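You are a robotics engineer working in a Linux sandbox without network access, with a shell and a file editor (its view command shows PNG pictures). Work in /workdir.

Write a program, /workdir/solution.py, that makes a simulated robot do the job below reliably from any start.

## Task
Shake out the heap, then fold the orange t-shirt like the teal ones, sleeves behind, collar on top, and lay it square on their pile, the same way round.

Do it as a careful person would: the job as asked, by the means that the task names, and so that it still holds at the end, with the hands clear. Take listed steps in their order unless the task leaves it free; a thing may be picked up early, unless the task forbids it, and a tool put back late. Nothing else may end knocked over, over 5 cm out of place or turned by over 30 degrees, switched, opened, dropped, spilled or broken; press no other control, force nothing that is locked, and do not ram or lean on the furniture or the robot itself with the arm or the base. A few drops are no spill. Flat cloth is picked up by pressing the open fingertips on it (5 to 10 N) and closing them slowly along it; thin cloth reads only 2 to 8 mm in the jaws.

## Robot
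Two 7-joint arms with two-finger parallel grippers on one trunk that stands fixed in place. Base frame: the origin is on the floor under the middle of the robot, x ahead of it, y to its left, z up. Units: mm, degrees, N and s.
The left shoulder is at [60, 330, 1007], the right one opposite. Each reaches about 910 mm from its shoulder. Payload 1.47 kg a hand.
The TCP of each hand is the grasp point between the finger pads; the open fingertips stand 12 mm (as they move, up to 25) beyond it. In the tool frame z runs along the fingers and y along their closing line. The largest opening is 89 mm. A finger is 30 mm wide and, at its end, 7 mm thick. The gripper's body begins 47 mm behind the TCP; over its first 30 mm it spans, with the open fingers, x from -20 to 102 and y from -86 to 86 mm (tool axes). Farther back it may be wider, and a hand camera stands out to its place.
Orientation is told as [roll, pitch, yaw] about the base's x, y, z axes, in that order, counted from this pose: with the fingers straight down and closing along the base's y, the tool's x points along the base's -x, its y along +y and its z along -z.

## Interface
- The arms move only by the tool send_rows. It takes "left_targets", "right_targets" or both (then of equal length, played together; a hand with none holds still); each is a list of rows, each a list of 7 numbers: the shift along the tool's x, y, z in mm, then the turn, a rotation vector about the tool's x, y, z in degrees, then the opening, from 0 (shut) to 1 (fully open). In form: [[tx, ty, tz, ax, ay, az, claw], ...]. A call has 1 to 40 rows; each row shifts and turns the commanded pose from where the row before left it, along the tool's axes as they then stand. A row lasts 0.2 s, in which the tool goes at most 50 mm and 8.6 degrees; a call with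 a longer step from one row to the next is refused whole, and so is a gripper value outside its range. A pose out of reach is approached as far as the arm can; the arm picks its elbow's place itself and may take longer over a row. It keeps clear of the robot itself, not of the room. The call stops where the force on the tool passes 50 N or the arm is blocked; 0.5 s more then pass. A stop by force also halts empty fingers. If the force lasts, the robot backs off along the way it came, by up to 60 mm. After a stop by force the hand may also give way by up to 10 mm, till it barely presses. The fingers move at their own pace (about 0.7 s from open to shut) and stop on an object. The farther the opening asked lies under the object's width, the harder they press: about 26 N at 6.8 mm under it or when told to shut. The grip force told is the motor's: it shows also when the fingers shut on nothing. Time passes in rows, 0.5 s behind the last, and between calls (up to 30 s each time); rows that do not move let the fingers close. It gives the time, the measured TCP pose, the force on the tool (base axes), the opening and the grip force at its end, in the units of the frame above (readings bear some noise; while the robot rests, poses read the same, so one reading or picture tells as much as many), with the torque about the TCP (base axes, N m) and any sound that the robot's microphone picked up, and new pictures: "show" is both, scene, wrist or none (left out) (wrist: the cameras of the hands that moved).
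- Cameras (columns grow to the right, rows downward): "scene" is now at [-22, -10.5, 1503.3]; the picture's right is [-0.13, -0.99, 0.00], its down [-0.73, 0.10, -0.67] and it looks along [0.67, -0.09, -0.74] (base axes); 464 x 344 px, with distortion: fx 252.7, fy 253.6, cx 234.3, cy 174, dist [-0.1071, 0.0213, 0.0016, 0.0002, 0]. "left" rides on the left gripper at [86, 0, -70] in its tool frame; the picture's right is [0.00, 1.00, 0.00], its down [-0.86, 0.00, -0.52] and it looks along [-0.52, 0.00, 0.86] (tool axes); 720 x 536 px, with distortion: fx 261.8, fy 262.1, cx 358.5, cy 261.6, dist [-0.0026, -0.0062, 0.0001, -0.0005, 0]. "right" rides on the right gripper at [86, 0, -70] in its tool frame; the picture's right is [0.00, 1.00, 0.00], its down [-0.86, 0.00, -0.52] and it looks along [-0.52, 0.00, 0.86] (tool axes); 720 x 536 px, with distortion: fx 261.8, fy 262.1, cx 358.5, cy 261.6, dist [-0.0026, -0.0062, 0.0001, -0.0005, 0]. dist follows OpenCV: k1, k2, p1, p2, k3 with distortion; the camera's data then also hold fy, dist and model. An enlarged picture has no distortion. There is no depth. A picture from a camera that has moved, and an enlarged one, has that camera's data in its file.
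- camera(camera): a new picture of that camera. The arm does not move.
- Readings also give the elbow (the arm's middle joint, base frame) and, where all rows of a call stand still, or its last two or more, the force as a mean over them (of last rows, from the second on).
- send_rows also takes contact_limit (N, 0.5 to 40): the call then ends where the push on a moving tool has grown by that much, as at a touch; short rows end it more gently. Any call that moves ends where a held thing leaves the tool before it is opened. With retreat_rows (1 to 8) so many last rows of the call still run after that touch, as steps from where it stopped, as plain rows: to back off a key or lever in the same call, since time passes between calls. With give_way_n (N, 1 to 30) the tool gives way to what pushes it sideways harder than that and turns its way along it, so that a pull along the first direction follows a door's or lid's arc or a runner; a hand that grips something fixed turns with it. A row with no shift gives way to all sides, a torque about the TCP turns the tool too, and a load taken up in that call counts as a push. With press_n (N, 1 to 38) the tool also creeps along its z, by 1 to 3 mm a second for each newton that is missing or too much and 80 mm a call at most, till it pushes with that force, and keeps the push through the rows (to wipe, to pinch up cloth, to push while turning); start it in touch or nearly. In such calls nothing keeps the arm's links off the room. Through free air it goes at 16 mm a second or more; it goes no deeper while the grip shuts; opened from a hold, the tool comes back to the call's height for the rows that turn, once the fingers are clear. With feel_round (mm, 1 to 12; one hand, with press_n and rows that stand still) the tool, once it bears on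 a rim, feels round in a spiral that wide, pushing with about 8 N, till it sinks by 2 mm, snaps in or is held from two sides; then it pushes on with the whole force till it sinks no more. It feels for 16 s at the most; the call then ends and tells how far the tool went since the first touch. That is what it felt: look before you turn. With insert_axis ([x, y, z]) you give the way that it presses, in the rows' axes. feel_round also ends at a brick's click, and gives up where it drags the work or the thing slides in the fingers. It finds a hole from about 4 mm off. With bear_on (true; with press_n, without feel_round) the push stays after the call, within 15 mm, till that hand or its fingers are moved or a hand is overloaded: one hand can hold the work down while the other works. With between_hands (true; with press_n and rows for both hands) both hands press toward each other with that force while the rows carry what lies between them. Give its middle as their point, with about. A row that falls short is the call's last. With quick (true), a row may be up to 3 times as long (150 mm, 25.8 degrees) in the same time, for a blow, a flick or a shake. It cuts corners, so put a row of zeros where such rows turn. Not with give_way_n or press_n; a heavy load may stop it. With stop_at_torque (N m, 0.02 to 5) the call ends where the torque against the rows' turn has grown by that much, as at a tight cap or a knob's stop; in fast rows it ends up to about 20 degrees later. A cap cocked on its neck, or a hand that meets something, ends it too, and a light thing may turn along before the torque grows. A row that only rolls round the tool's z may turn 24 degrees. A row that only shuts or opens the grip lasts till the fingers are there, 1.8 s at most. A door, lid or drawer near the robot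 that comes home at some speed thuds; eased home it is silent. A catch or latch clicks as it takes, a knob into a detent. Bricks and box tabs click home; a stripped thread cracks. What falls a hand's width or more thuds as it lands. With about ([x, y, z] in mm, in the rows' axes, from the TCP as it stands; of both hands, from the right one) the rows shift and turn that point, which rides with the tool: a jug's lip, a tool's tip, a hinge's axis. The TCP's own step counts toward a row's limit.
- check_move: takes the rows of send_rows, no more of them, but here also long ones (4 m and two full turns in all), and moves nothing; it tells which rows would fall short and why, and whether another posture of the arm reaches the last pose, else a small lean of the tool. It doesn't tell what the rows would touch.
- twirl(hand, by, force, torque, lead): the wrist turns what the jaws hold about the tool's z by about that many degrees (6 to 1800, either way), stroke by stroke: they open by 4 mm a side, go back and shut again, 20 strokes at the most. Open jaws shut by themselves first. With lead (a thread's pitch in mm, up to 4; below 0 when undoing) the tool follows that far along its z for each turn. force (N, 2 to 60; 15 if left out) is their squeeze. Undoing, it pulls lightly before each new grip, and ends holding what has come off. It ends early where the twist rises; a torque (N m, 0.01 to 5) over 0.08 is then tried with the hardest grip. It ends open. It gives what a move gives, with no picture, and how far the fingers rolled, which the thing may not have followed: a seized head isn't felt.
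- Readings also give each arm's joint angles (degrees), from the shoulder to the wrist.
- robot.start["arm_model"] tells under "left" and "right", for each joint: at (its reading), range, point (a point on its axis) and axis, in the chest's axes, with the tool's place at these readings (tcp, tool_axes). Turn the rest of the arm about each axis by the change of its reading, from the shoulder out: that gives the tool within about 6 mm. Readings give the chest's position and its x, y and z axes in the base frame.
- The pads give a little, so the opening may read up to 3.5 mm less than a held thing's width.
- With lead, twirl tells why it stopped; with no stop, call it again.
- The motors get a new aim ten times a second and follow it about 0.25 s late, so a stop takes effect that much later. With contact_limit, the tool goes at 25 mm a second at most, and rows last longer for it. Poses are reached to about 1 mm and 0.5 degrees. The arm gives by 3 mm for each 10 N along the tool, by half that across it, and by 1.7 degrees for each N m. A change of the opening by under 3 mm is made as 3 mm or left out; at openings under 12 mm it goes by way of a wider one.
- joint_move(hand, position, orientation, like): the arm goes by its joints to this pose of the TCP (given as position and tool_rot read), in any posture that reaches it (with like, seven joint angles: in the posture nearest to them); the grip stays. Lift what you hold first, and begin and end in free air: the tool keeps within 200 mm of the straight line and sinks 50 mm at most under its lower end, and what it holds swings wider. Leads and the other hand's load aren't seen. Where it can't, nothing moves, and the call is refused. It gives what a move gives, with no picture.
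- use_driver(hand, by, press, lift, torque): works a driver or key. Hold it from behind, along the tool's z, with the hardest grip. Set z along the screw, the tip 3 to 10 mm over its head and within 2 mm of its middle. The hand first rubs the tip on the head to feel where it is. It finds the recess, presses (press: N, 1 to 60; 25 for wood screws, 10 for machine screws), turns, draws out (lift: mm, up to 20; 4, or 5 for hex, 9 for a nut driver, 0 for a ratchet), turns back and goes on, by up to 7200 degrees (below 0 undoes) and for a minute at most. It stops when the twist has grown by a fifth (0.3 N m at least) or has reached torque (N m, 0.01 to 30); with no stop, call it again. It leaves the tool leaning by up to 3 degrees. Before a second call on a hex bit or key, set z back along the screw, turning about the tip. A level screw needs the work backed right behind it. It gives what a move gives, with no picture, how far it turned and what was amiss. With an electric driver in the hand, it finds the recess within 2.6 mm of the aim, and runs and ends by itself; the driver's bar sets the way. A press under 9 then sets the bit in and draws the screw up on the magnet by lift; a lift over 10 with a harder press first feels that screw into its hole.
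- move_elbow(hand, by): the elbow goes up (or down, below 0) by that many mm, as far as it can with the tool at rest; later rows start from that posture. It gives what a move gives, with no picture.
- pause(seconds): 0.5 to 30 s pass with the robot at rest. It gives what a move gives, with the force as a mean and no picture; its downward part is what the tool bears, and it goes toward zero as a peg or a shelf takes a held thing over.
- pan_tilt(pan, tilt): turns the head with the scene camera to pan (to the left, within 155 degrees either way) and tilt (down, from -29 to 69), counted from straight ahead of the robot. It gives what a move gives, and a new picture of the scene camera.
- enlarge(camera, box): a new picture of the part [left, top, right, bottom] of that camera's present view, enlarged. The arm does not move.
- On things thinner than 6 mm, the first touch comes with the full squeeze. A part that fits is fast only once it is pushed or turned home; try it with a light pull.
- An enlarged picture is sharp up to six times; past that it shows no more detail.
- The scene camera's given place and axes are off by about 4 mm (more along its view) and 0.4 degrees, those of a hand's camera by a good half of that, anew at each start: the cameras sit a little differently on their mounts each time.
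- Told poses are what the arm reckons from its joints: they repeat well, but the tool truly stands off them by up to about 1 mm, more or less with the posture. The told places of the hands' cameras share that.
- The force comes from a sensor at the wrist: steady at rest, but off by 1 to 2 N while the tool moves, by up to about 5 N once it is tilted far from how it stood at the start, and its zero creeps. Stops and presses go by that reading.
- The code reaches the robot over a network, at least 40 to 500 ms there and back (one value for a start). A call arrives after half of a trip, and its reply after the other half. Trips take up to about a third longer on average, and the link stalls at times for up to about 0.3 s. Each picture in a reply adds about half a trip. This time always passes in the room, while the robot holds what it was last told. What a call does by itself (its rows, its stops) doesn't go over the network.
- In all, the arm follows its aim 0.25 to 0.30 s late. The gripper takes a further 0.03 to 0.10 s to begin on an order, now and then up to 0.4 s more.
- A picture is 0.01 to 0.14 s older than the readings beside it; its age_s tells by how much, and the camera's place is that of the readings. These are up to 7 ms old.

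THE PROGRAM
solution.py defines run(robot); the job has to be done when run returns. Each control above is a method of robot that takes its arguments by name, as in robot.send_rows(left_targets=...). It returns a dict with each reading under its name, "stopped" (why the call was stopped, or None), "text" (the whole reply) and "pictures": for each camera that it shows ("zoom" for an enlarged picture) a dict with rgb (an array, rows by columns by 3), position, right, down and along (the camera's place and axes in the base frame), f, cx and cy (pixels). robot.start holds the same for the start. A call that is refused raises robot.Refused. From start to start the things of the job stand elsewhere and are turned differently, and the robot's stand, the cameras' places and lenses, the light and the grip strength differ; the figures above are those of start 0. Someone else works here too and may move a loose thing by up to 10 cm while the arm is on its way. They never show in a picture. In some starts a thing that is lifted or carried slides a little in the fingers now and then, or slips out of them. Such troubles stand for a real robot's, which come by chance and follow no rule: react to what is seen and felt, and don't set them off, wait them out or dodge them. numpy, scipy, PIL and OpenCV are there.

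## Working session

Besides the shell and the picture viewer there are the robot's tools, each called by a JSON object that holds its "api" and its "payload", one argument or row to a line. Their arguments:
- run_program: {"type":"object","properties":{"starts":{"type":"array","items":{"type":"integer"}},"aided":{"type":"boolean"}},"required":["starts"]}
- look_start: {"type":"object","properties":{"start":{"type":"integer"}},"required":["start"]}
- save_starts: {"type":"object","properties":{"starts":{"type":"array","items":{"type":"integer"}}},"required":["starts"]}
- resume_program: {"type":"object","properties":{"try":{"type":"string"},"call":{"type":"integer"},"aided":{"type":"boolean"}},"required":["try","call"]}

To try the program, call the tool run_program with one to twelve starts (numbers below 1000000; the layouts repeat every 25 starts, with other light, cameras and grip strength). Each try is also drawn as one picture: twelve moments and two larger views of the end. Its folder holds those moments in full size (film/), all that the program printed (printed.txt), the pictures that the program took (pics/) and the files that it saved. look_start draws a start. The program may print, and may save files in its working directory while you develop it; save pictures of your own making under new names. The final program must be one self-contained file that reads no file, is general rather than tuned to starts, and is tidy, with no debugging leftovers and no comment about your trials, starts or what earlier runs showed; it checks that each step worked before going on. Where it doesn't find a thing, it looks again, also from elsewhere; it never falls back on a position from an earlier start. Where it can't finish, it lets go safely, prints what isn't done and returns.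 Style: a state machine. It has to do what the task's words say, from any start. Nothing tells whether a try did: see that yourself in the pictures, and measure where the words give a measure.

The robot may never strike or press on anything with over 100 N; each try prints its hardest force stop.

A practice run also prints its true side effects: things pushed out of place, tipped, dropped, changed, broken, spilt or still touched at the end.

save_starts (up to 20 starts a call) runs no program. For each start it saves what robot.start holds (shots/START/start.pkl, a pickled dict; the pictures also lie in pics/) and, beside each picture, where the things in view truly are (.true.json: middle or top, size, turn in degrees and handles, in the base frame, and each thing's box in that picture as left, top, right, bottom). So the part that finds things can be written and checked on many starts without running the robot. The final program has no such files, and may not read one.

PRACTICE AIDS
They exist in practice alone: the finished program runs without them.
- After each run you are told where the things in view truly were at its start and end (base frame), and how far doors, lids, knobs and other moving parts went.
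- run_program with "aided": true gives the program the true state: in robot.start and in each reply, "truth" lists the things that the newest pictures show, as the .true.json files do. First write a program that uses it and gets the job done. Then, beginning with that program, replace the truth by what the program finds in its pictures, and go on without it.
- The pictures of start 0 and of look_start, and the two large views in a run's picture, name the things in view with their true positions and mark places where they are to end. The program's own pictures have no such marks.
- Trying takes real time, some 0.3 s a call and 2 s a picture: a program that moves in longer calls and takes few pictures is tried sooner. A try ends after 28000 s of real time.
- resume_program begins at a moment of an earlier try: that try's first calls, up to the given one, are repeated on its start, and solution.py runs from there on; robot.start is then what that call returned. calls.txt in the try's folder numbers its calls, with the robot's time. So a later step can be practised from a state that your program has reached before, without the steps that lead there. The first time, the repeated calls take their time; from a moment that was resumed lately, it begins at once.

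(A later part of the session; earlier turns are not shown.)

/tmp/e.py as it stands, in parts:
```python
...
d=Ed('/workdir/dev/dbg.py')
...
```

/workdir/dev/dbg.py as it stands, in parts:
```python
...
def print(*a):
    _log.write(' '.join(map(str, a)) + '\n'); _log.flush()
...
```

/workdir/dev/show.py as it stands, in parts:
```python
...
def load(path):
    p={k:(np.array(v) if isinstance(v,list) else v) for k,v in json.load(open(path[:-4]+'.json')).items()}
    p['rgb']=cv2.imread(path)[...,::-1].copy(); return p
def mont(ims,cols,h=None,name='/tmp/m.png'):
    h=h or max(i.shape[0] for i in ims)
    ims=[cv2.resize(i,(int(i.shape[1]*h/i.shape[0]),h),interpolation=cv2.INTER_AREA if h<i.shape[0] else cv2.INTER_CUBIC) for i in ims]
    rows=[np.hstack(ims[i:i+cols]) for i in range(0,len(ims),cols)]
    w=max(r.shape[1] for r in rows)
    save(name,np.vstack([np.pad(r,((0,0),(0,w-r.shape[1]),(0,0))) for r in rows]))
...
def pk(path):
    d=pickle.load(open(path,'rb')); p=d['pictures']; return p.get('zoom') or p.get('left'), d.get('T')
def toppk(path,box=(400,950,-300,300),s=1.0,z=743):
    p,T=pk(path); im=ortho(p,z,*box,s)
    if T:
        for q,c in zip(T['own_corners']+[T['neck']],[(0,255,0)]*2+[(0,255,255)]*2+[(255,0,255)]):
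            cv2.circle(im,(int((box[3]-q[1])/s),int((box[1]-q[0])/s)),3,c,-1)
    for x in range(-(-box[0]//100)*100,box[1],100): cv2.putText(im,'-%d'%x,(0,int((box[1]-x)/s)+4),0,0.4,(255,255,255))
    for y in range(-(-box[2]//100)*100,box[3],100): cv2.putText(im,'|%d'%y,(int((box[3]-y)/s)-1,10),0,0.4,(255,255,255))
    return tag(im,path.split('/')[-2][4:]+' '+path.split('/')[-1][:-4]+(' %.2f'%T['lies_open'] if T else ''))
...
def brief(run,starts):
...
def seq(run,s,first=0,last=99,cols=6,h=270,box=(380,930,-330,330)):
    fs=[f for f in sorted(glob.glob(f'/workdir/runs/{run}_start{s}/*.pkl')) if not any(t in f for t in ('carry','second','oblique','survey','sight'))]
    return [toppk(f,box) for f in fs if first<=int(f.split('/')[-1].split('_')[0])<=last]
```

```bash
cd /workdir/dev; python3 -c "
from show import *
brief('020',range(62,74))" | sed -E 's/<NEED[^>]*> ?//g; s/<PILE[^>]*> ?//g; s/<choose_pat[^>]*, ([0-9]+)\.[0-9]*\]>/<push \1>/g; s/<choose_pat None>//g' | cut -c1-1000; grep -h find_edges /workdir/runs/020_start68/log.txt /workdir/runs/020_start69/log.txt
```

```text
<None {}> survey shake_out spread <BASKET [874.0, -324.0, 780.0] [881.0, -321.0, 780.0]> <BASKET [881.0, -321.0, 780.0] [870.0, -319.0, 780.0]> <OFF 6> tuck tuck nudge sight_pile stack inspect <FINAL (-107, -89) (-118, 77) (107, -85) (88, 99) w 166 184 neck (106, 1) own (44, 45) (27, -17) (29, -9) (31, 11) top 824.0 pile [639.0, 344.0] -92.0> <push 12> pat inspect <FINAL (-107, -89) (-117, 78) (107, -85) (88, 99) w 167 184 neck (106, 1) own (44, 45) (27, -17) (29, -9) (31, 11) top 824.0 pile [639.0, 344.0] -92.0>  <The shirt lies folded on the pile, within 10 mm of its edges.>
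<None {}> survey shake_out spread spread <OFF 12> tuck tuck nudge sight_pile stack inspect <FINAL (-101, -87) (-104, 87) (95, -93) (89, 98) w 174 191 neck (98, 0) own (88, 45) (49, -17) (42, -7) (23, 6) top 824.0 pile [649.0, 331.0] -94.0>  <The shirt lies folded on the pile, within 10 mm of its edges.>
<None {}> survey shake_out spread <OFF 7> tuck tuck nudge sight_pile stack inspect <FINAL (-124, -82) (-113, 83) (89, -97) (92, 78) w 165 175 neck (92, -15) own (43, 15) (17, -24) (31, -15) (11, 4) top 826.0 pile [665.0, 316.0] -88.0> <push 21> pat inspect <FINAL (-117, -85) (-113, 82) (92, -96) (92, 80) w 167 176 neck (94, -14) own (44, 16) (18, -24) (32, -15) (11, 4) top 826.0 pile [668.0, 317.0] -88.0> <push 16> pat inspect <FINAL (-118, -82) (-112, 84) (92, -92) (94, 81) w 166 173 neck (95, -14) own (45, 16) (17, -24) (32, -14) (11, 5) top 826.0 pile [665.0, 323.0] -85.0> <push 18> pat inspect <FINAL (-118, -83) (-111, 82) (93, -94) (94, 81) w 165 175 neck (96, -14) own (46, 16) (19, -24) (33, -14) (12, 5) top 826.0 pile [670.0, 322.0] -86.0>  <The shirt lies folded on the pile, within 10 mm of its edges.>
<None {}> survey shake_out spread <OFF 2> tuck tuck nudge sight_pile stack inspect <FINAL (-109, -87) (-112, 81) (105, -81) (89, 94) w 168 175 neck (102, 0) own (55, 29) (30, -13) (29, 6) (34, -4) top 826.0 pile [639.0, 345.0] -92.0>  <The shirt lies folded on the pile, within 8 mm of its edges.>
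<None {}> survey shake_out spread spread <OFF 6> tuck tuck nudge sight_pile stack inspect <FINAL (-108, -70) (-112, 74) (103, -76) (97, 100) w 144 176 neck (112, 3) own (75, 44) (30, -32) (25, -10) (37, 11) top 829.0 pile [637.0, 341.0] -94.0>  <The shirt lies folded on the pile, within 13 mm of its edges.>
<None {}> survey shake_out spread shake_out shake_out shake_out shake_out shake_out spread <dev time limit>
<None {}> survey shake_out spread spread <OFF 3> tuck tuck nudge sight_pile stack inspect <FINAL (-104, -84) (-104, 84) (98, -79) (78, 105) w 168 184 neck (81, -10) own (89, 82) (79, -30) (36, -8) (23, 27) top 829.0 pile [638.0, 342.0] -94.0> <push 15> pat inspect <FINAL (-104, -84) (-104, 84) (98, -79) (80, 102) w 168 181 neck (80, -10) own (88, 82) (78, -30) (36, -8) (23, 27) top 829.0 pile [638.0, 342.0] -94.0> <push 13> pat inspect <FINAL (-105, -84) (-103, 85) (98, -79) (80, 99) w 169 178 neck (80, -11) own (88, 79) (78, -31) (36, -9) (23, 26) top 830.0 pile [638.0, 342.0] -94.0>  <The shirt lies folded on the pile, within 10 mm of its edges.>
<None {}> survey shake_out spread spread spread <OFF 3> tuck tuck stack inspect <FINAL (-102, -80) (-111, 81) (104, -81) (91, 99) w 161 180 neck (110, -3) own (68, 118) (33, -3) (40, -9) (23, 9) top 824.0 pile [634.0, 303.0] -86.0> <push 17> pat inspect <FINAL (-102, -80) (-111, 81) (104, -81) (91, 99) w 161 180 neck (110, -3) own (68, 118) (33, -3) (40, -9) (23, 9) top 824.0 pile [634.0, 303.0] -86.0> <push 18> pat inspect <FINAL (-102, -80) (-111, 81) (104, -81) (91, 99) w 161 180 neck (110, -3) own (68, 118) (33, -4) (40, -9) (23, 9) top 824.0 pile [634.0, 303.0] -86.0> <push 17> pat inspect <FINAL (-102, -80) (-111, 81) (104, -81) (91, 99) w 161 180 neck (110, -3) own (68, 118) (33, -4) (40, -9) (23, 9) top 824.0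 pile [634.0, 303.0] -86.0> <push 18> pat inspect <FINAL (-102, -80) (-111, 81) (104, -81) (91, 99) w 161 180 neck (110, -3) own (68, 118) (33, -4) (40, -9) (23, 9) top 824.0 pile [634.0, 303.0] -86.0> <push 17> <inspect: the shirt is not square on the pile (29 mm off)> fet
<None {}> survey shake_out spread <OFF 4> tuck tuck nudge sight_pile stack inspect <FINAL (-102, -83) (-112, 81) (96, -88) (102, 88) w 164 176 neck (109, 6) own (58, 56) (27, -65) (28, -22) (34, 12) top 829.0 pile [637.0, 342.0] -93.0> <push 12> pat inspect <FINAL (-103, -83) (-113, 81) (95, -88) (101, 88) w 164 176 neck (108, 6) own (57, 56) (26, -65) (27, -22) (33, 12) top 829.0 pile [639.0, 342.0] -93.0>  <The shirt lies folded on the pile, within 10 mm of its edges.>
<None {}> survey shake_out spread spread <OFF 6> tuck tuck nudge sight_pile stack inspect <FINAL (-106, -88) (-109, 79) (106, -74) (87, 102) w 167 176 neck (106, 0) own (76, 44) (38, -31) (8, 4) (38, 13) top 823.0 pile [638.0, 343.0] -93.0> <push 18> pat inspect <FINAL (-106, -88) (-109, 79) (106, -73) (95, 96) w 167 169 neck (106, 0) own (77, 44) (38, -30) (9, 4) (38, 13) top 823.0 pile [636.0, 338.0] -95.0>  <The shirt lies folded on the pile, within 8 mm of its edges.>
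<None {}> survey shake_out spread <OFF 4> tuck tuck nudge sight_pile stack inspect <FINAL (-119, -83) (-102, 83) (76, -113) (89, 69) w 166 182 neck (82, -31) own (47, 11) (22, -24) (27, -27) (12, 17) top 827.0 pile [661.0, 320.0] -92.0> <push 28> pat inspect <FINAL (-120, -81) (-102, 83) (78, -101) (89, 69) w 164 170 neck (81, -31) own (47, 11) (21, -24) (26, -27) (12, 17) top 827.0 pile [659.0, 327.0] -89.0> <push 22> pat inspect <FINAL (-116, -81) (-101, 84) (80, -100) (90, 71) w 165 171 neck (83, -29) own (47, 12) (22, -24) (27, -26) (12, 18) top 827.0 pile [668.0, 329.0] -87.0>  <The shirt lies folded on the pile, within 10 mm of its edges.>
<None {}> survey shake_out spread <OFF 15> tuck tuck nudge sight_pile stack inspect <FINAL (-102, -90) (-120, 78) (113, -77) (85, 101) w 168 178 neck (102, 9) own (62, 73) (66, -40) (33, -5) (15, 27) top 823.0 pile [645.0, 344.0] -96.0> <push 13> pat inspect <FINAL (-101, -90) (-115, 78) (113, -78) (86, 100) w 168 178 neck (104, 8) own (63, 73) (67, -40) (33, -6) (16, 26) top 823.0 pile [646.0, 344.0] -96.0>  <The shirt lies folded on the pile, within 10 mm of its edges.>
   find_edges [[-6, -1, 0, 0, -7], [-2, 4, 6, 12, 13], [3, 5, 3, 2, 0], [-10, -10, -10, -10, -10]]
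   find_edges [[-6, -1, 0, 1, -6], [-2, 4, 6, 8, 10], [4, 5, 3, 2, 0], [-10, -10, -10, -10, -10]]
   find_edges [[-6, -1, 0, 1, -6], [-2, 3, 6, 6, 7], [3, 5, 3, 2, 0], [-10, -10, -10, -10, -10]]
   find_edges [[-8, -6, 1, 4, 11], [-1, 10, 14, 24, 13], [0, 4, 5, 5, 6], [5, 5, 5, 5, 5]]
   find_edges [[-8, -6, 0, 4, 11], [-1, 10, 14, 24, 13], [0, 4, 5, 6, 6], [5, 5, 5, 5, 5]]
   find_edges [[-8, -5, 1, 4, 12], [0, 10, 14, 24, 13], [0, 4, 5, 5, 6], [5, 5, 5, 5, 5]]
   find_edges [[-8, -6, 0, 4, 11], [0, 10, 14, 24, 13], [0, 4, 5, 6, 6], [5, 5, 5, 5, 5]]
   find_edges [[-7, -6, 1, 5, 12], [0, 10, 15, 24, 13], [0, 4, 5, 5, 6], [6, 6, 6, 6, 6]]
```

```bash
cd /workdir/dev; cat >> show.py <<'E'
def packets(run,starts,which=(-1,),cols=6,h=330,oblique=True):
    ims=[]
    for s in starts:
        fs=sorted(glob.glob(f'/workdir/runs/{run}_start{s}/*.pkl')); idx=[i for i,f in enumerate(fs) if 'oblique' in f]
        for w in which:
            if not idx: continue
            i=idx[w]; d=pickle.load(open(fs[i-1],'rb')); P=d['P']; cx,cy=map(int,P['centre'][:2]); box=(cx-150,cx+150,cy-136,cy+136)
            a,b=toppk(fs[i-1],box,.8,794),toppk(fs[i-2],box,.8,794); m=a.shape[1]//2; im=a.copy(); im[:-30,m:]=b[:-30,m:]
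            t=np.radians(P['yaw']+90); u=np.array([np.cos(t),np.sin(t)]); v=np.array([-u[1],u[0]])
            c=[np.array(P['centre'][:2])+i*114.5*u+j*94.5*v for i,j in ((1,1),(1,-1),(-1,-1),(-1,1))]
            cv2.polylines(im,[np.int32([((box[3]-q[1])/.8,(box[1]-q[0])/.8) for q in c])],True,(0,255,255),1); ims.append(im)
        if oblique and idx: r=pk(fs[idx[which[-1]]])[0]['rgb']; w=r.shape[1]; ims.append(np.ascontiguousarray(r[:,w//7:w-w//7]))
    mont(ims,cols,h)
E
python3 -c "
from show import *
packets('020',range(62,74),h=330)"
```

```text
(no output)
```

View /tmp/m.png

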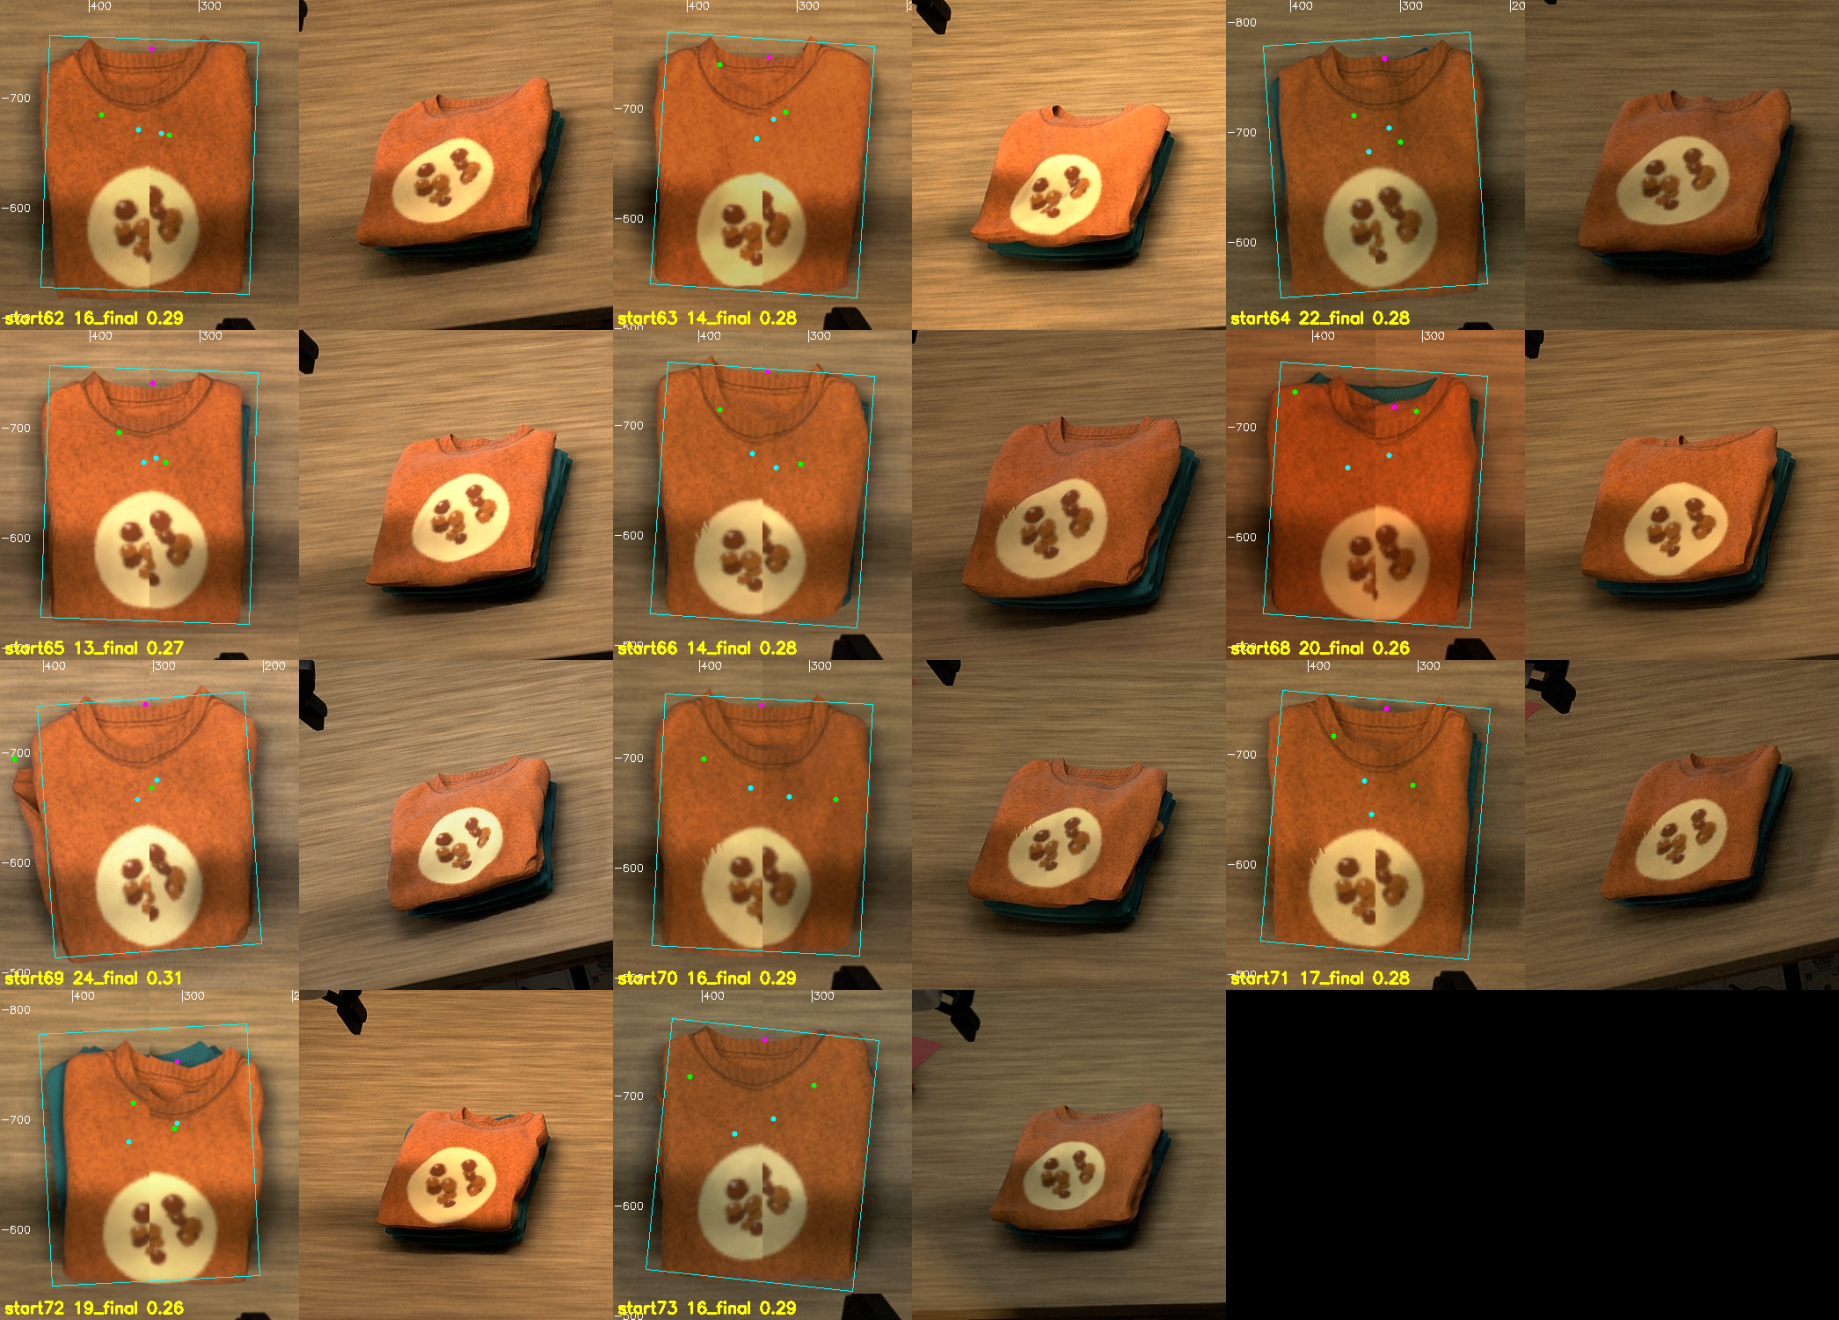

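```bash
cd /workdir; python3 /tmp/off.py 020 | cut -c1-170; for s in 72 64 68; do echo; grep -E "PILE|find_pile|NEED|^#.*(lay_on|stack|nudge)" runs/020_start$s/log.txt | sed 's/ q\[[^]]*\]//g' | cut -c1-170 | uniq; done
```

```text
020_start62   -2 pi( 199,  -3,  -4) st(  43,  -3,-199) la(  30, -10,-197) la( 199,  -5, -16) re( 241,   0,-106) | end 7 neck [106   1] fold [-113   -6]
020_start63   -6 pi( 193,   3,  -4) st(  43,   2,-190) la(  28, -10,-183) la( 185,  -4, -17) re( 230,  -4,-107) | end 2 neck [98  0] fold [-103    0]
020_start64   10 pi( 196,   1,  -4) st(  44,  -5,-197) la(  47, -17,-192) la( 199, -10, -13) re( 226, -12,-101) | end -10 neck [ 92 -15] fold [-119    0]
020_start65   -2 pi( 198,  -1,  -3) st(  57,  -2,-192) la(  48, -19,-188) la( 193,  -2, -14) re( 238,  -5,-103) | end 6 neck [102   0] fold [-111   -3]
020_start66   -6 pi( 203,   5,  -3) st(  37,  -6,-205) la(  29,  -7,-203) la( 203,   0, -12) re( 244,   0,-100) | end 12 neck [112   3] fold [-110    2]
020_start68   -4 pi( 189,  -5,  -4) st(  15,  -9,-187) la(  19, -14,-178) la( 169, -13, -21) re( 213, -14,-110) | end 13 neck [ 81 -10] fold [-104    0]
020_start69  -28 pi( 199,   1,  -4) st(  40,  -4,-197) la(  55,  -9,-189) la( 199,  -5, -19) re( 245,  -6,-108) | end 9 neck [110  -3] fold [-107    0]
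020_start70   -8 pi( 200,   0,  -3) st(  33,   0,-197) la(  24,   2,-198) la( 202,   0, -15) re( 242,   2,-103) | end 0 neck [109   6] fold [-107   -1]
020_start71   -4 pi( 199,  -1,  -4) st(  64,  -4,-192) la(  63,  -6,-186) la( 198,  -2, -11) re( 241,  -4,-101) | end 14 neck [106   0] fold [-108   -5]
020_start72    0 pi( 197,   0,  -4) st(  52,  -7,-192) la(  22, -11,-189) la( 188, -13, -13) re( 216, -31,-101) | end -22 neck [ 82 -31] fold [-111    0]
020_start73   -6 pi( 193,   1,  -4) st(  61,   0,-182) la(  41,   0,-185) la( 192,   2, -18) re( 234,   6,-108) | end 12 neck [102   9] fold [-111   -6]

   find_pile Pile(frame=Frame(origin=array([664.75, 352.12]), along=array([0.98, 0.19])), length=222.0, width=183.0)
NEED 42 lacking 53
#73 nudge t=173.0 w=709 l [706, 494, 804] op0.0 F[-0.1, -0.1, 0.4] e363 | r [600, -220, 920] op26.4 F[0.4, -0.2, -0.7] e-301
#74 nudge t=178.9 w=716 l [718, 428, 745] op0.0 F[-0.1, 0.2, 0.2] e338 | r [600, -220, 920] op26.4 F[0.4, -0.1, -0.7] e-301
#75 nudge t=181.4 w=718 l [714, 447, 883] op0.0 F[-0.2, 0.1, 0.2] e347 | r [600, -220, 920] op26.4 F[0.2, 0.0, -0.8] e-301
PILE [661.0, 320.0, 771.0] -92.0
   find_pile Pile(frame=Frame(origin=array([660.5 , 319.37]), along=array([ 1.  , -0.01])), length=222.0, width=180.0)
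NEED 0 lacking 0
#84 take<stack t=198.4 w=741 l [628, 56, 834] op52.8 F[-0.3, 0.0, 0.1] e244 | r [624, -40, 834] op53.1 F[0.5, 0.1, -0.9] e-234
#85 pinch<take<stack t=201.0 w=747 l [627, 57, 750] op52.8 F[0.0, 0.2, 0.1] e234 | r [624, -41, 751] op53.1 F[0.5, 0.1, -0.4] e-223
#86 press<pinch<take<stack t=202.3 w=759 l [629, 55, 744] op53.1 F[-0.8, 1.1, 4.3] e233 | r [625, -40, 744] op53.5 F[-0.5, -1.4, 5.3] e-221
#87 pinch<take<stack t=206.4 w=801 l [637, 53, 746] op6.3 F[-2.8, 0.6, 8.3] e231 | r [632, -39, 747] op7.3 F[-1.6, 0.4, 7.8] e-221
#88 stack t=210.5 w=839 l [696, 54, 1056] op5.9 F[0.2, -0.5, -0.2] e268 | r [691, -46, 1057] op6.9 F[0.5, 0.4, -1.2] e-262
#91 lay_on_pile<lay_on_pile<stack t=217.6 w=905 l [733, 370, 1014] op5.9 F[-0.3, -1.1, -0.2] e331 | r [732, 269, 1013] op6.9 F[0.0, 0.9, -1.4] e-135
#92 lay_on_pile<lay_on_pile<stack t=222.3 w=958 l [571, 370, 796] op5.9 F[0.9, -0.1, 1.3] e327 | r [572, 270, 797] op6.9 F[0.1, -0.3, 0.4] e-85
#93 release<lay_on_pile<lay_on_pile t=225.0 w=982 l [526, 371, 884] op31.7 F[0.5, 0.2, -0.3] e335 | r [525, 269, 884] op31.4 F[0.1, -0.5, -2.0] e-92

   find_pile Pile(frame=Frame(origin=array([669.13, 350.09]), along=array([0.97, 0.25])), length=223.0, width=185.0)
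NEED 45 lacking 62
#74 nudge t=164.8 w=693 l [700, 494, 803] op0.0 F[-0.1, -0.1, -0.3] e361 | r [600, -220, 920] op26.4 F[0.3, 0.1, 0.2] e-300
#75 nudge t=171.4 w=701 l [716, 428, 746] op0.0 F[-0.1, -0.2, 0.0] e337 | r [600, -220, 920] op26.4 F[0.1, 0.0, -0.1] e-300
#76 nudge t=173.8 w=703 l [712, 447, 885] op0.0 F[-0.1, -0.1, 0.0] e346 | r [600, -220, 920] op26.4 F[0.1, 0.2, 0.5] e-300
PILE [665.0, 316.0, 771.0] -88.0
   find_pile Pile(frame=Frame(origin=array([665.35, 315.06]), along=array([1.  , 0.05])), length=223.0, width=182.0)
NEED 0 lacking 10
#85 take<stack t=190.1 w=721 l [636, 56, 833] op53.1 F[-0.8, -0.1, -0.5] e243 | r [637, -43, 832] op53.5 F[-0.3, 0.1, 0.0] e-231
#86 pinch<take<stack t=192.7 w=727 l [635, 57, 751] op53.1 F[-0.5, 0.0, -0.2] e234 | r [638, -44, 752] op53.5 F[-0.1, 0.0, 0.3] e-225
#87 press<pinch<take<stack t=193.9 w=734 l [636, 55, 744] op53.5 F[-1.5, 1.0, 4.5] e232 | r [638, -42, 744] op53.5 F[-0.2, -0.6, 3.7] e-223
#88 pinch<take<stack t=201.3 w=798 l [644, 53, 747] op7.3 F[-2.4, -0.2, 8.3] e231 | r [645, -40, 746] op7.9 F[-2.3, 0.4, 8.1] e-222
#89 stack t=205.3 w=834 l [702, 58, 1057] op7.3 F[-1.3, -0.6, -1.2] e270 | r [705, -44, 1054] op7.9 F[-0.3, 0.7, 0.3] e-262
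#92 lay_on_pile<lay_on_pile<stack t=211.9 w=896 l [728, 369, 1012] op7.3 F[-1.1, -1.5, -0.3] e328 | r [734, 267, 1013] op7.6 F[0.1, 1.0, 0.0] e-137
#93 lay_on_pile<lay_on_pile<stack t=216.5 w=939 l [574, 362, 795] op7.6 F[0.2, -0.3, 2.1] e321 | r [579, 259, 797] op7.6 F[1.1, 0.7, 3.1] e-91
#94 release<lay_on_pile<lay_on_pile t=219.3 w=964 l [529, 360, 884] op30.7 F[-0.4, -0.5, -0.2] e334 | r [533, 256, 884] op31.7 F[0.0, 0.7, 0.3] e-108

   find_pile Pile(frame=Frame(origin=array([644.71, 358.27]), along=array([1.  , 0.04])), length=223.0, width=183.0)
NEED 20 lacking 24
#90 nudge t=215.6 w=857 l [706, 492, 804] op0.0 F[0.3, 0.0, 0.1] e364 | r [600, -220, 920] op26.4 F[-0.1, 0.2, 0.0] e-301
#91 nudge t=221.2 w=863 l [708, 448, 746] op0.0 F[0.3, 0.2, 0.2] e346 | r [600, -220, 920] op26.4 F[0.2, 0.3, 0.0] e-301
#92 nudge t=223.7 w=865 l [706, 468, 885] op0.0 F[0.2, -0.2, 0.1] e355 | r [600, -220, 920] op26.4 F[0.0, 0.2, 0.0] e-301
PILE [638.0, 342.0, 771.0] -94.0
   find_pile Pile(frame=Frame(origin=array([641.13, 344.3 ]), along=array([ 1.  , -0.05])), length=222.0, width=180.0)
NEED -3 lacking -4
#101 take<stack t=241.3 w=885 l [660, 68, 833] op53.6 F[0.3, 0.0, -0.1] e244 | r [654, -31, 833] op51.6 F[-0.1, -0.1, -0.1] e-225
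#102 pinch<take<stack t=244.4 w=892 l [659, 68, 750] op53.6 F[0.3, 0.2, 0.0] e236 | r [654, -32, 751] op51.6 F[-0.1, 0.1, 0.0] e-216
#103 press<pinch<take<stack t=245.7 w=900 l [660, 67, 744] op53.6 F[-0.6, 1.1, 4.3] e235 | r [655, -31, 744] op51.9 F[-1.4, -1.2, 4.9] e-214
#104 pinch<take<stack t=254.4 w=980 l [667, 65, 746] op8.7 F[-1.7, -0.1, 7.8] e234 | r [663, -29, 747] op7.2 F[-1.2, 0.5, 8.1] e-214
#105 stack t=258.0 w=1013 l [726, 66, 1067] op7.5 F[-0.2, -0.5, -0.3] e271 | r [721, -37, 1066] op7.2 F[0.0, 0.7, -0.1] e-258
#108 lay_on_pile<lay_on_pile<stack t=264.9 w=1072 l [719, 392, 1021] op7.2 F[-0.3, -1.0, -0.4] e337 | r [715, 289, 1021] op6.7 F[0.1, 0.1, -0.1] e-127
#109 lay_on_pile<lay_on_pile<stack t=269.8 w=1112 l [554, 400, 804] op7.2 F[0.1, 0.3, 0.0] e335 | r [550, 297, 804] op6.7 F[0.4, -0.7, 0.5] e-75
#110 release<lay_on_pile<lay_on_pile t=272.7 w=1125 l [509, 403, 894] op30.7 F[-0.1, 0.2, -0.2] e337 | r [504, 299, 893] op31.3 F[0.7, -0.4, 0.5] e-78
```

```bash
cd /workdir; grep -v "^     T" runs/020_start62/log.txt | sed 's/ q\[[^]]*\]//g' | cut -c1-190 | grep -B7 -A3 BASKET | head -30;  grep -E "^==|find_h|find_ends|spread:|edge" runs/020_start67/log.txt | grep -v "== look" | sed 's/edge.*obst/obst/' | cut -c1-150; cd dev; python3 - <<'E'
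from show import *
mont(seq('020',62,3,4,box=(380,930,-330,330))+seq('020',67,3,30)+seq('020',69,3,11),6,300)
E
```

```text
#34 park<look t=82.9 w=332 l [600, 220, 920] op26.5 F[0.2, -0.1, 0.1] e302 | r [472, -241, 836] op26.5 F[0.4, 0.2, 0.5] e-326
#35 park<look t=85.0 w=334 l [600, 220, 920] op26.5 F[-0.1, 0.2, -0.4] e302 | r [600, -220, 920] op26.5 F[0.0, -0.4, 0.4] e-301
#36 pictures_from<pictures_from<overview t=87.7 w=338 l [610, 49, 1150] op88.8 F[0.0, 0.1, -0.2] e262 | r [600, -220, 920] op26.5 F[0.3, -0.1, 0.4] e-301
   edge 447.0 lane 9.0 table 739.8 pile_top 781.8 obst 631.0 -193.0 0 HemGuess(middle=None, inward=array([-1.,  0.]), tries=3)
   find_front None
   find_hem Hem(corners=[array([ 739.01, -167.32]), array([752.11, 109.28])], inward=array([-1.  ,  0.05]))
== spread table 739.8
BASKET [874.0, -324.0, 780.0] [881.0, -321.0, 780.0]
#38 take<spread t=93.3 w=349 l [754, 97, 810] op31.3 F[-0.5, -0.1, -1.2] e262 | r [739, -166, 805] op32.4 F[0.3, 0.2, -0.5] e-286
   still [753.62  97.  ] 0.84 0.0
   still [ 739.1  -165.51] 0.56 0.03
#39 pinch<take<spread t=97.3 w=359 l [754, 100, 752] op31.3 F[-0.1, -0.4, -0.4] e261 | r [739, -165, 749] op32.4 F[0.6, 0.3, 1.6] e-286
#40 press<pinch<take<spread t=99.0 w=367 l [755, 97, 747] op31.3 F[-0.2, 0.8, 2.9] e260 | r [740, -165, 749] op32.4 F[-1.2, -0.1, 6.0] e-286
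BASKET [881.0, -321.0, 780.0] [870.0, -319.0, 780.0]
#41 pinch<take<spread t=100.9 w=383 l [742, 97, 746] op3.2 F[1.1, 0.4, 5.5] e259 | r [726, -165, 749] op1.6 F[2.3, -0.3, 7.3] e-288
#42 lift_and_shake<spread t=104.3 w=436 l [618, 118, 1193] op2.8 F[0.5, 0.2, -1.5] e280 | r [617, -117, 1192] op1.6 F[1.0, 0.2, -1.1] e-296
#43 lift_and_shake<spread t=107.0 w=463 l [617, 150, 1193] op2.8 F[-0.2, -1.5, -0.7] e291 | r [618, -150, 1193] op1.6 F[0.4, 1.5, 0.2] e-305
== survey table 804.0
   obst 635.0 -219.0 0 None
== shake_out table 739.9000380771678
   find_ends [array([ 698.97, -141.38]), array([586.6 ,  38.35])]
   find_hanging Hanging(depth=278.0, middle=-23.049099974647174, print_seen=False)
   obst 635.0 -218.0 0 HemGuess(middle=None, inward=array([-1.,  0.]), tries=3)
   find_hem Hem(corners=[array([ 749.09, -141.5 ]), array([745.  , 135.94])], inward=array([-1.  , -0.02]))
== spread table 739.9000380771678
   find_hanging Hanging(depth=430.0, middle=-1.399635758967456, print_seen=True)
   obst 635.0 -219.0 0 HemGuess(middle=array([634.52, -56.  ]), inward=array([0., 1.]), tries=2)
   find_hem None
== shake_out table 739.9000380771678
   find_ends [array([532.81, -87.05]), array([783.14, 211.71])]
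   find_hanging Hanging(depth=260.0, middle=35.30570924072984, print_seen=False)
   obst 635.0 -219.0 0 HemGuess(middle=None, inward=array([-1.,  0.]), tries=3)
   find_hem None
== shake_out table 739.9000380771678
   find_ends [array([748.95, -67.82]), array([488.41, 204.91])]
   find_hanging Hanging(depth=360.0, middle=1.8003788096194686, print_seen=False)
   obst 635.0 -218.0 0 None
== shake_out table 739.9000380771678
   find_ends [array([ 751.8 , -127.62]), array([ 460.79, -172.34])]
   find_hanging Hanging(depth=422.0, middle=35.06364489211475, print_seen=True)
   obst 635.0 -218.0 0 None
== shake_out table 739.9000380771678
   find_ends [array([ 835.14, -127.33]), array([463.83, 143.71])]
   find_hanging Hanging(depth=318.0, middle=-20.78175941540191, print_seen=False)
   obst 635.0 -219.0 0 HemGuess(middle=None, inward=array([-1.,  0.]), tries=3)
   find_hem None
== shake_out table 739.9000380771678
   find_ends [array([740.92,  89.95]), array([ 460.99, -240.08])]
   find_hanging Hanging(depth=352.0, middle=4.735329211411216, print_seen=False)
   obst 635.0 -219.0 0 HemGuess(middle=None, inward=array([-1.,  0.]), tries=3)
   find_hem Hem(corners=[array([ 739.98, -141.2 ]), array([752.  , 142.22])], inward=array([-1.  ,  0.04]))
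== spread table 739.9000380771678
   find_hanging Hanging(depth=434.0, middle=-13.980958302568686, print_seen=False)
```

View /tmp/m.png

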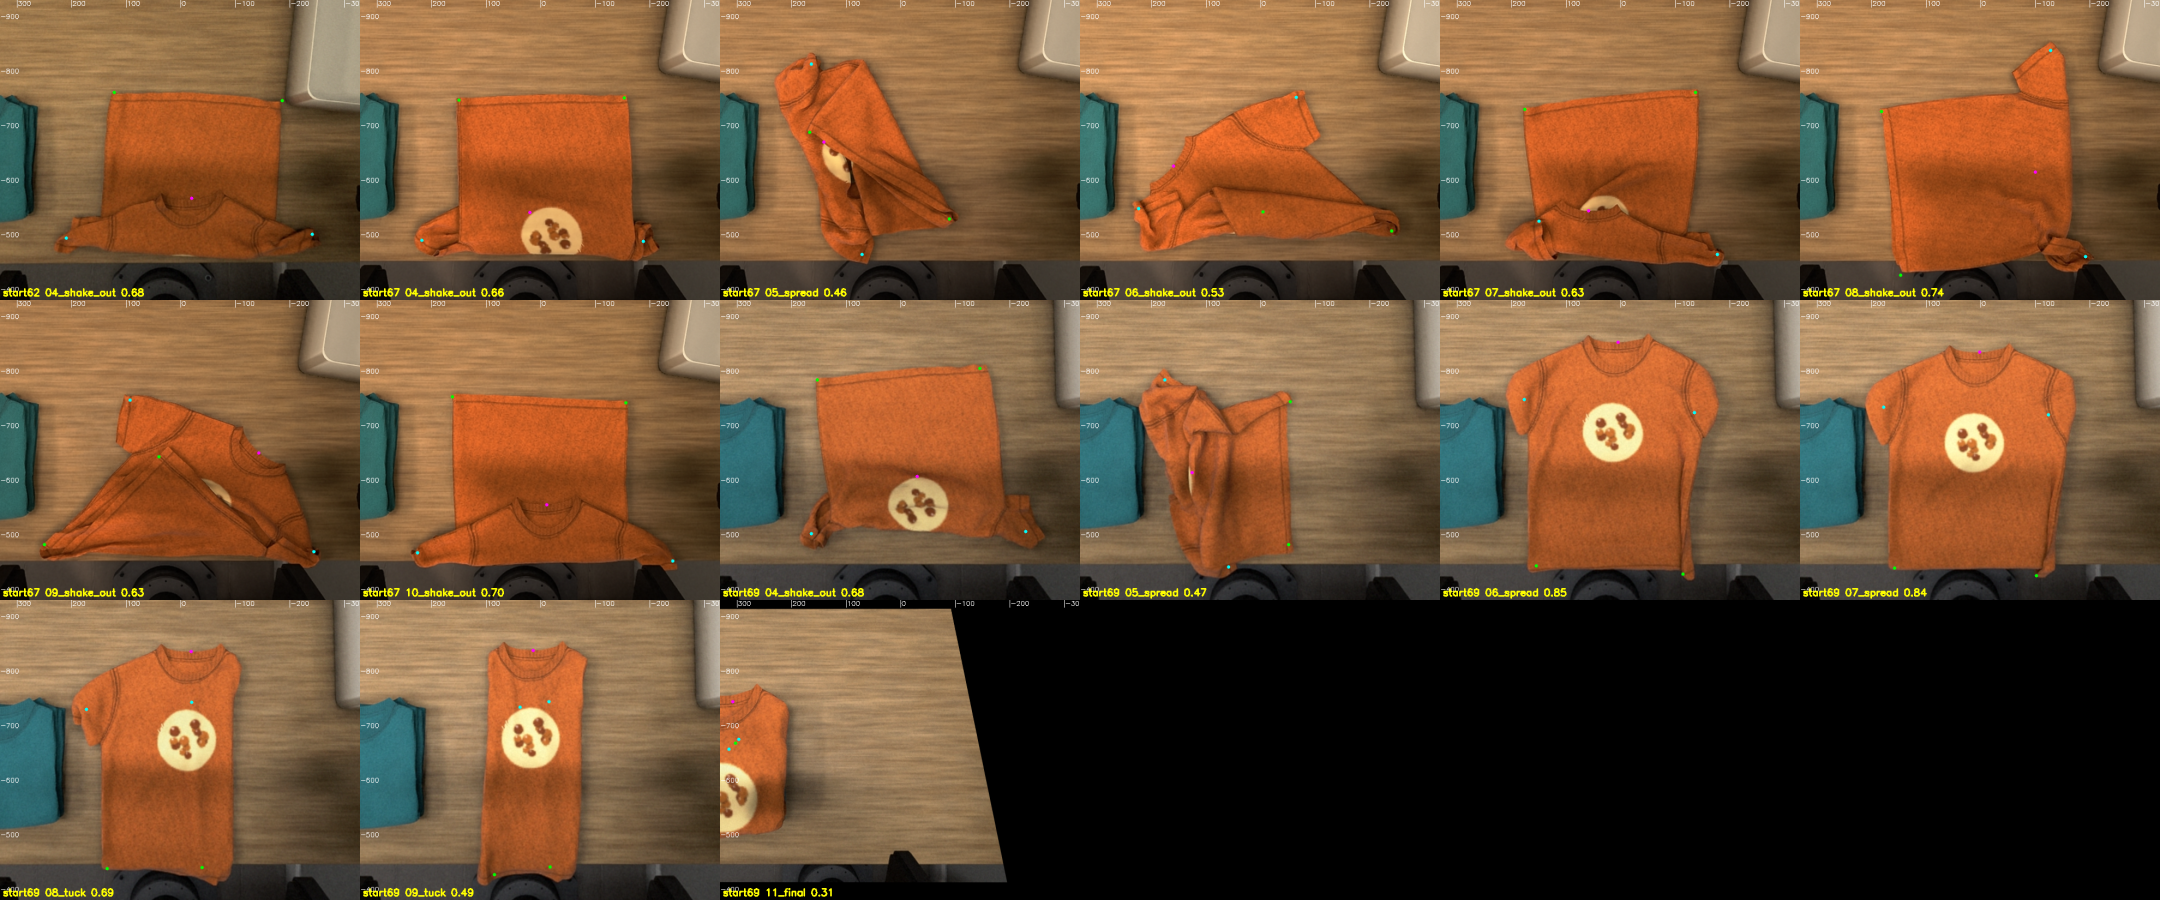

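```bash
cd /workdir; cat > /tmp/drag.py <<'E'
import re,glob,sys,numpy as np,json
def tips(l): return np.array(re.findall(r'[lr] \[(-?\d+), (-?\d+), (-?\d+)\]',l),float)
R=[]
for run in sys.argv[1:]:
  for d in sorted(glob.glob(f'/workdir/runs/{run}_start*')):
    L=open(d+'/log.txt').read().split('\n')
    for i,l in enumerate(L):
        if l.startswith('#') and 'release<lay_on' in l and L[i+1].startswith('     T') and L[i-1].startswith('     T'):
            nk=lambda m: np.array(json.loads(re.findall(r'\]\] (\[[^]]*\])',m)[0]))
            t=tips(L[i-2]); F=np.array([json.loads(x) for x in re.findall(r'F(\[[^]]*\])',L[i-2])])
            dn=nk(L[i+1])-nk(L[i-1]); R.append((t[:,2].mean(),d[-11:],F[:,2],dn[:2],t[0,0],re.findall(r'op([\d.]+)',L[i-2])))
for r in sorted(R,key=lambda r:r[0]): print(*r)
E
python3 /tmp/drag.py 019 020; python3 /tmp/drag.py 017 018 | awk '{print $1,$2,$3,$4,$5,$6,$7,$8,$9}' | grep -E "\[ *-([5-9]|[1-9][0-9])\. " ; grep -A8 "turn<spread" runs/020_start67/log.txt | sed 's/ q\[[^]]*\]//g' | cut -c1-170 | head -12; python3 -c "
import json; print([t for t in json.load(open('/workdir/shots/12/pics/000_scene.true.json'))['things'] if 'basket' in t['name']])" | cut -c1-400
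```

```text
793.5 019_start27 [1.3 1.7] [-1.  0.] 544.0 ['7.6', '6.5']
793.5 020_start66 [2.7 1.2] [-4.  1.] 552.0 ['6.8', '6.8']
794.5 020_start71 [2.5 1.4] [-3. -1.] 550.0 ['7.2', '7.6']
795.0 019_start29 [2.6 4.8] [-21.  18.] 546.0 ['7.2', '7.7']
795.0 019_start31 [0.7 1.6] [1. 2.] 552.0 ['7.2', '6.4']
795.0 019_start33 [3.8 2.4] [-3.  0.] 518.0 ['5.9', '5.9']
795.5 019_start32 [0.7 0.2] [-1.  0.] 541.0 ['7.0', '3.9']
796.0 019_start25 [0.  0.2] [0. 0.] 529.0 ['4.1', '6.9']
796.0 019_start30 [0.5 0.7] [ 0. -1.] 539.0 ['4.8', '6.8']
796.0 020_start64 [2.1 3.1] [-18.  -6.] 574.0 ['7.6', '7.6']
796.5 019_start28 [1.2 0.3] [-4.  2.] 525.0 ['7.5', '8.2']
796.5 019_start30 [2.3 0.9] [-2.  5.] 538.0 ['6.8', '6.8']
796.5 020_start70 [3.5 0.2] [-6.  3.] 552.0 ['7.1', '5.5']
796.5 020_start72 [1.3 0.4] [-18. -22.] 571.0 ['5.9', '6.9']
797.0 020_start65 [1. 2.] [0. 0.] 549.0 ['8.2', '7.4']
798.0 019_start26 [1.3 1. ] [-3. -4.] 514.0 ['7.1', '6.0']
798.0 019_start34 [-0.2  0.4] [ 1. -1.] 546.0 ['7.7', '6.7']
799.0 020_start62 [1.1 1.2] [-3.  3.] 550.0 ['6.4', '7.1']
799.5 019_start36 [1.  0.2] [-7. -3.] 558.0 ['7.7', '7.2']
800.0 019_start38 [0.8 1.1] [-1.  1.] 561.0 ['7.6', '7.6']
800.5 020_start63 [0.7 0.2] [-1.  0.] 566.0 ['6.8', '5.7']
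801.0 020_start73 [ 0.8 -0.2] [-2.  5.] 562.0 ['6.4', '6.4']
802.0 020_start69 [0.5 0. ] [0. 0.] 540.0 ['6.9', '7.1']
804.0 020_start68 [0.  0.5] [-2. -2.] 554.0 ['7.2', '6.7']
792.5 017_start26 [2.2 4.6] [-14. -18.] 513.0 ['7.1', '7.1']
798.5 018_start55 [1.6 0.6] [-8. -8.] 541.0 ['6.6', '6.6']
#45 turn<spread t=112.5 w=494 l [773, -37, 753] op1.9 F[-0.7, 1.6, -0.8] e183 | r [496, -36, 750] op2.4 F[-0.4, 0.7, -0.6] e-249
     T [[479, -37, 743], [784, -37, 771], [813, 163, 745], [464, 70, 747]] [670.0, 140.0, 742.0] 0.52 794.0
#46 release<turn<spread t=115.2 w=509 l [773, -68, 842] op26.7 F[0.4, 1.6, -1.0] e177 | r [496, -69, 840] op26.5 F[-0.9, 0.8, -0.5] e-290
     T [[506, -95, 746], [783, -80, 859], [813, 163, 745], [464, 70, 747]] [670.0, 140.0, 742.0] 0.62 859.0
== look table 739.9000380771678
#47 park<look t=117.2 w=522 l [600, 220, 921] op26.7 F[-0.5, -0.1, 0.3] e303 | r [495, -68, 839] op26.5 F[-1.2, 0.1, -0.7] e-290
     T [[529, -90, 763], [688, 166, 767], [813, 163, 745], [464, 70, 747]] [670.0, 140.0, 742.0] 0.46 783.0
#48 park<look t=120.1 w=525 l [600, 220, 920] op26.7 F[-0.3, -0.2, -0.1] e303 | r [600, -220, 920] op26.5 F[0.3, 0.4, -0.4] e-304
     T [[529, -90, 763], [688, 166, 767], [813, 163, 745], [464, 70, 747]] [670.0, 140.0, 742.0] 0.46 783.0
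#49 pictures_from<pictures_from<overview t=122.5 w=528 l [610, 50, 1149] op88.8 F[0.3, 1.1, -0.4] e263 | r [600, -219, 920] op26.5 F[0.2, 0.5, 0.0] e-304
     T [[529, -90, 763], [688, 166, 767], [813, 163, 745], [464, 70, 747]] [670.0, 140.0, 742.0] 0.46 783.0
[]
```

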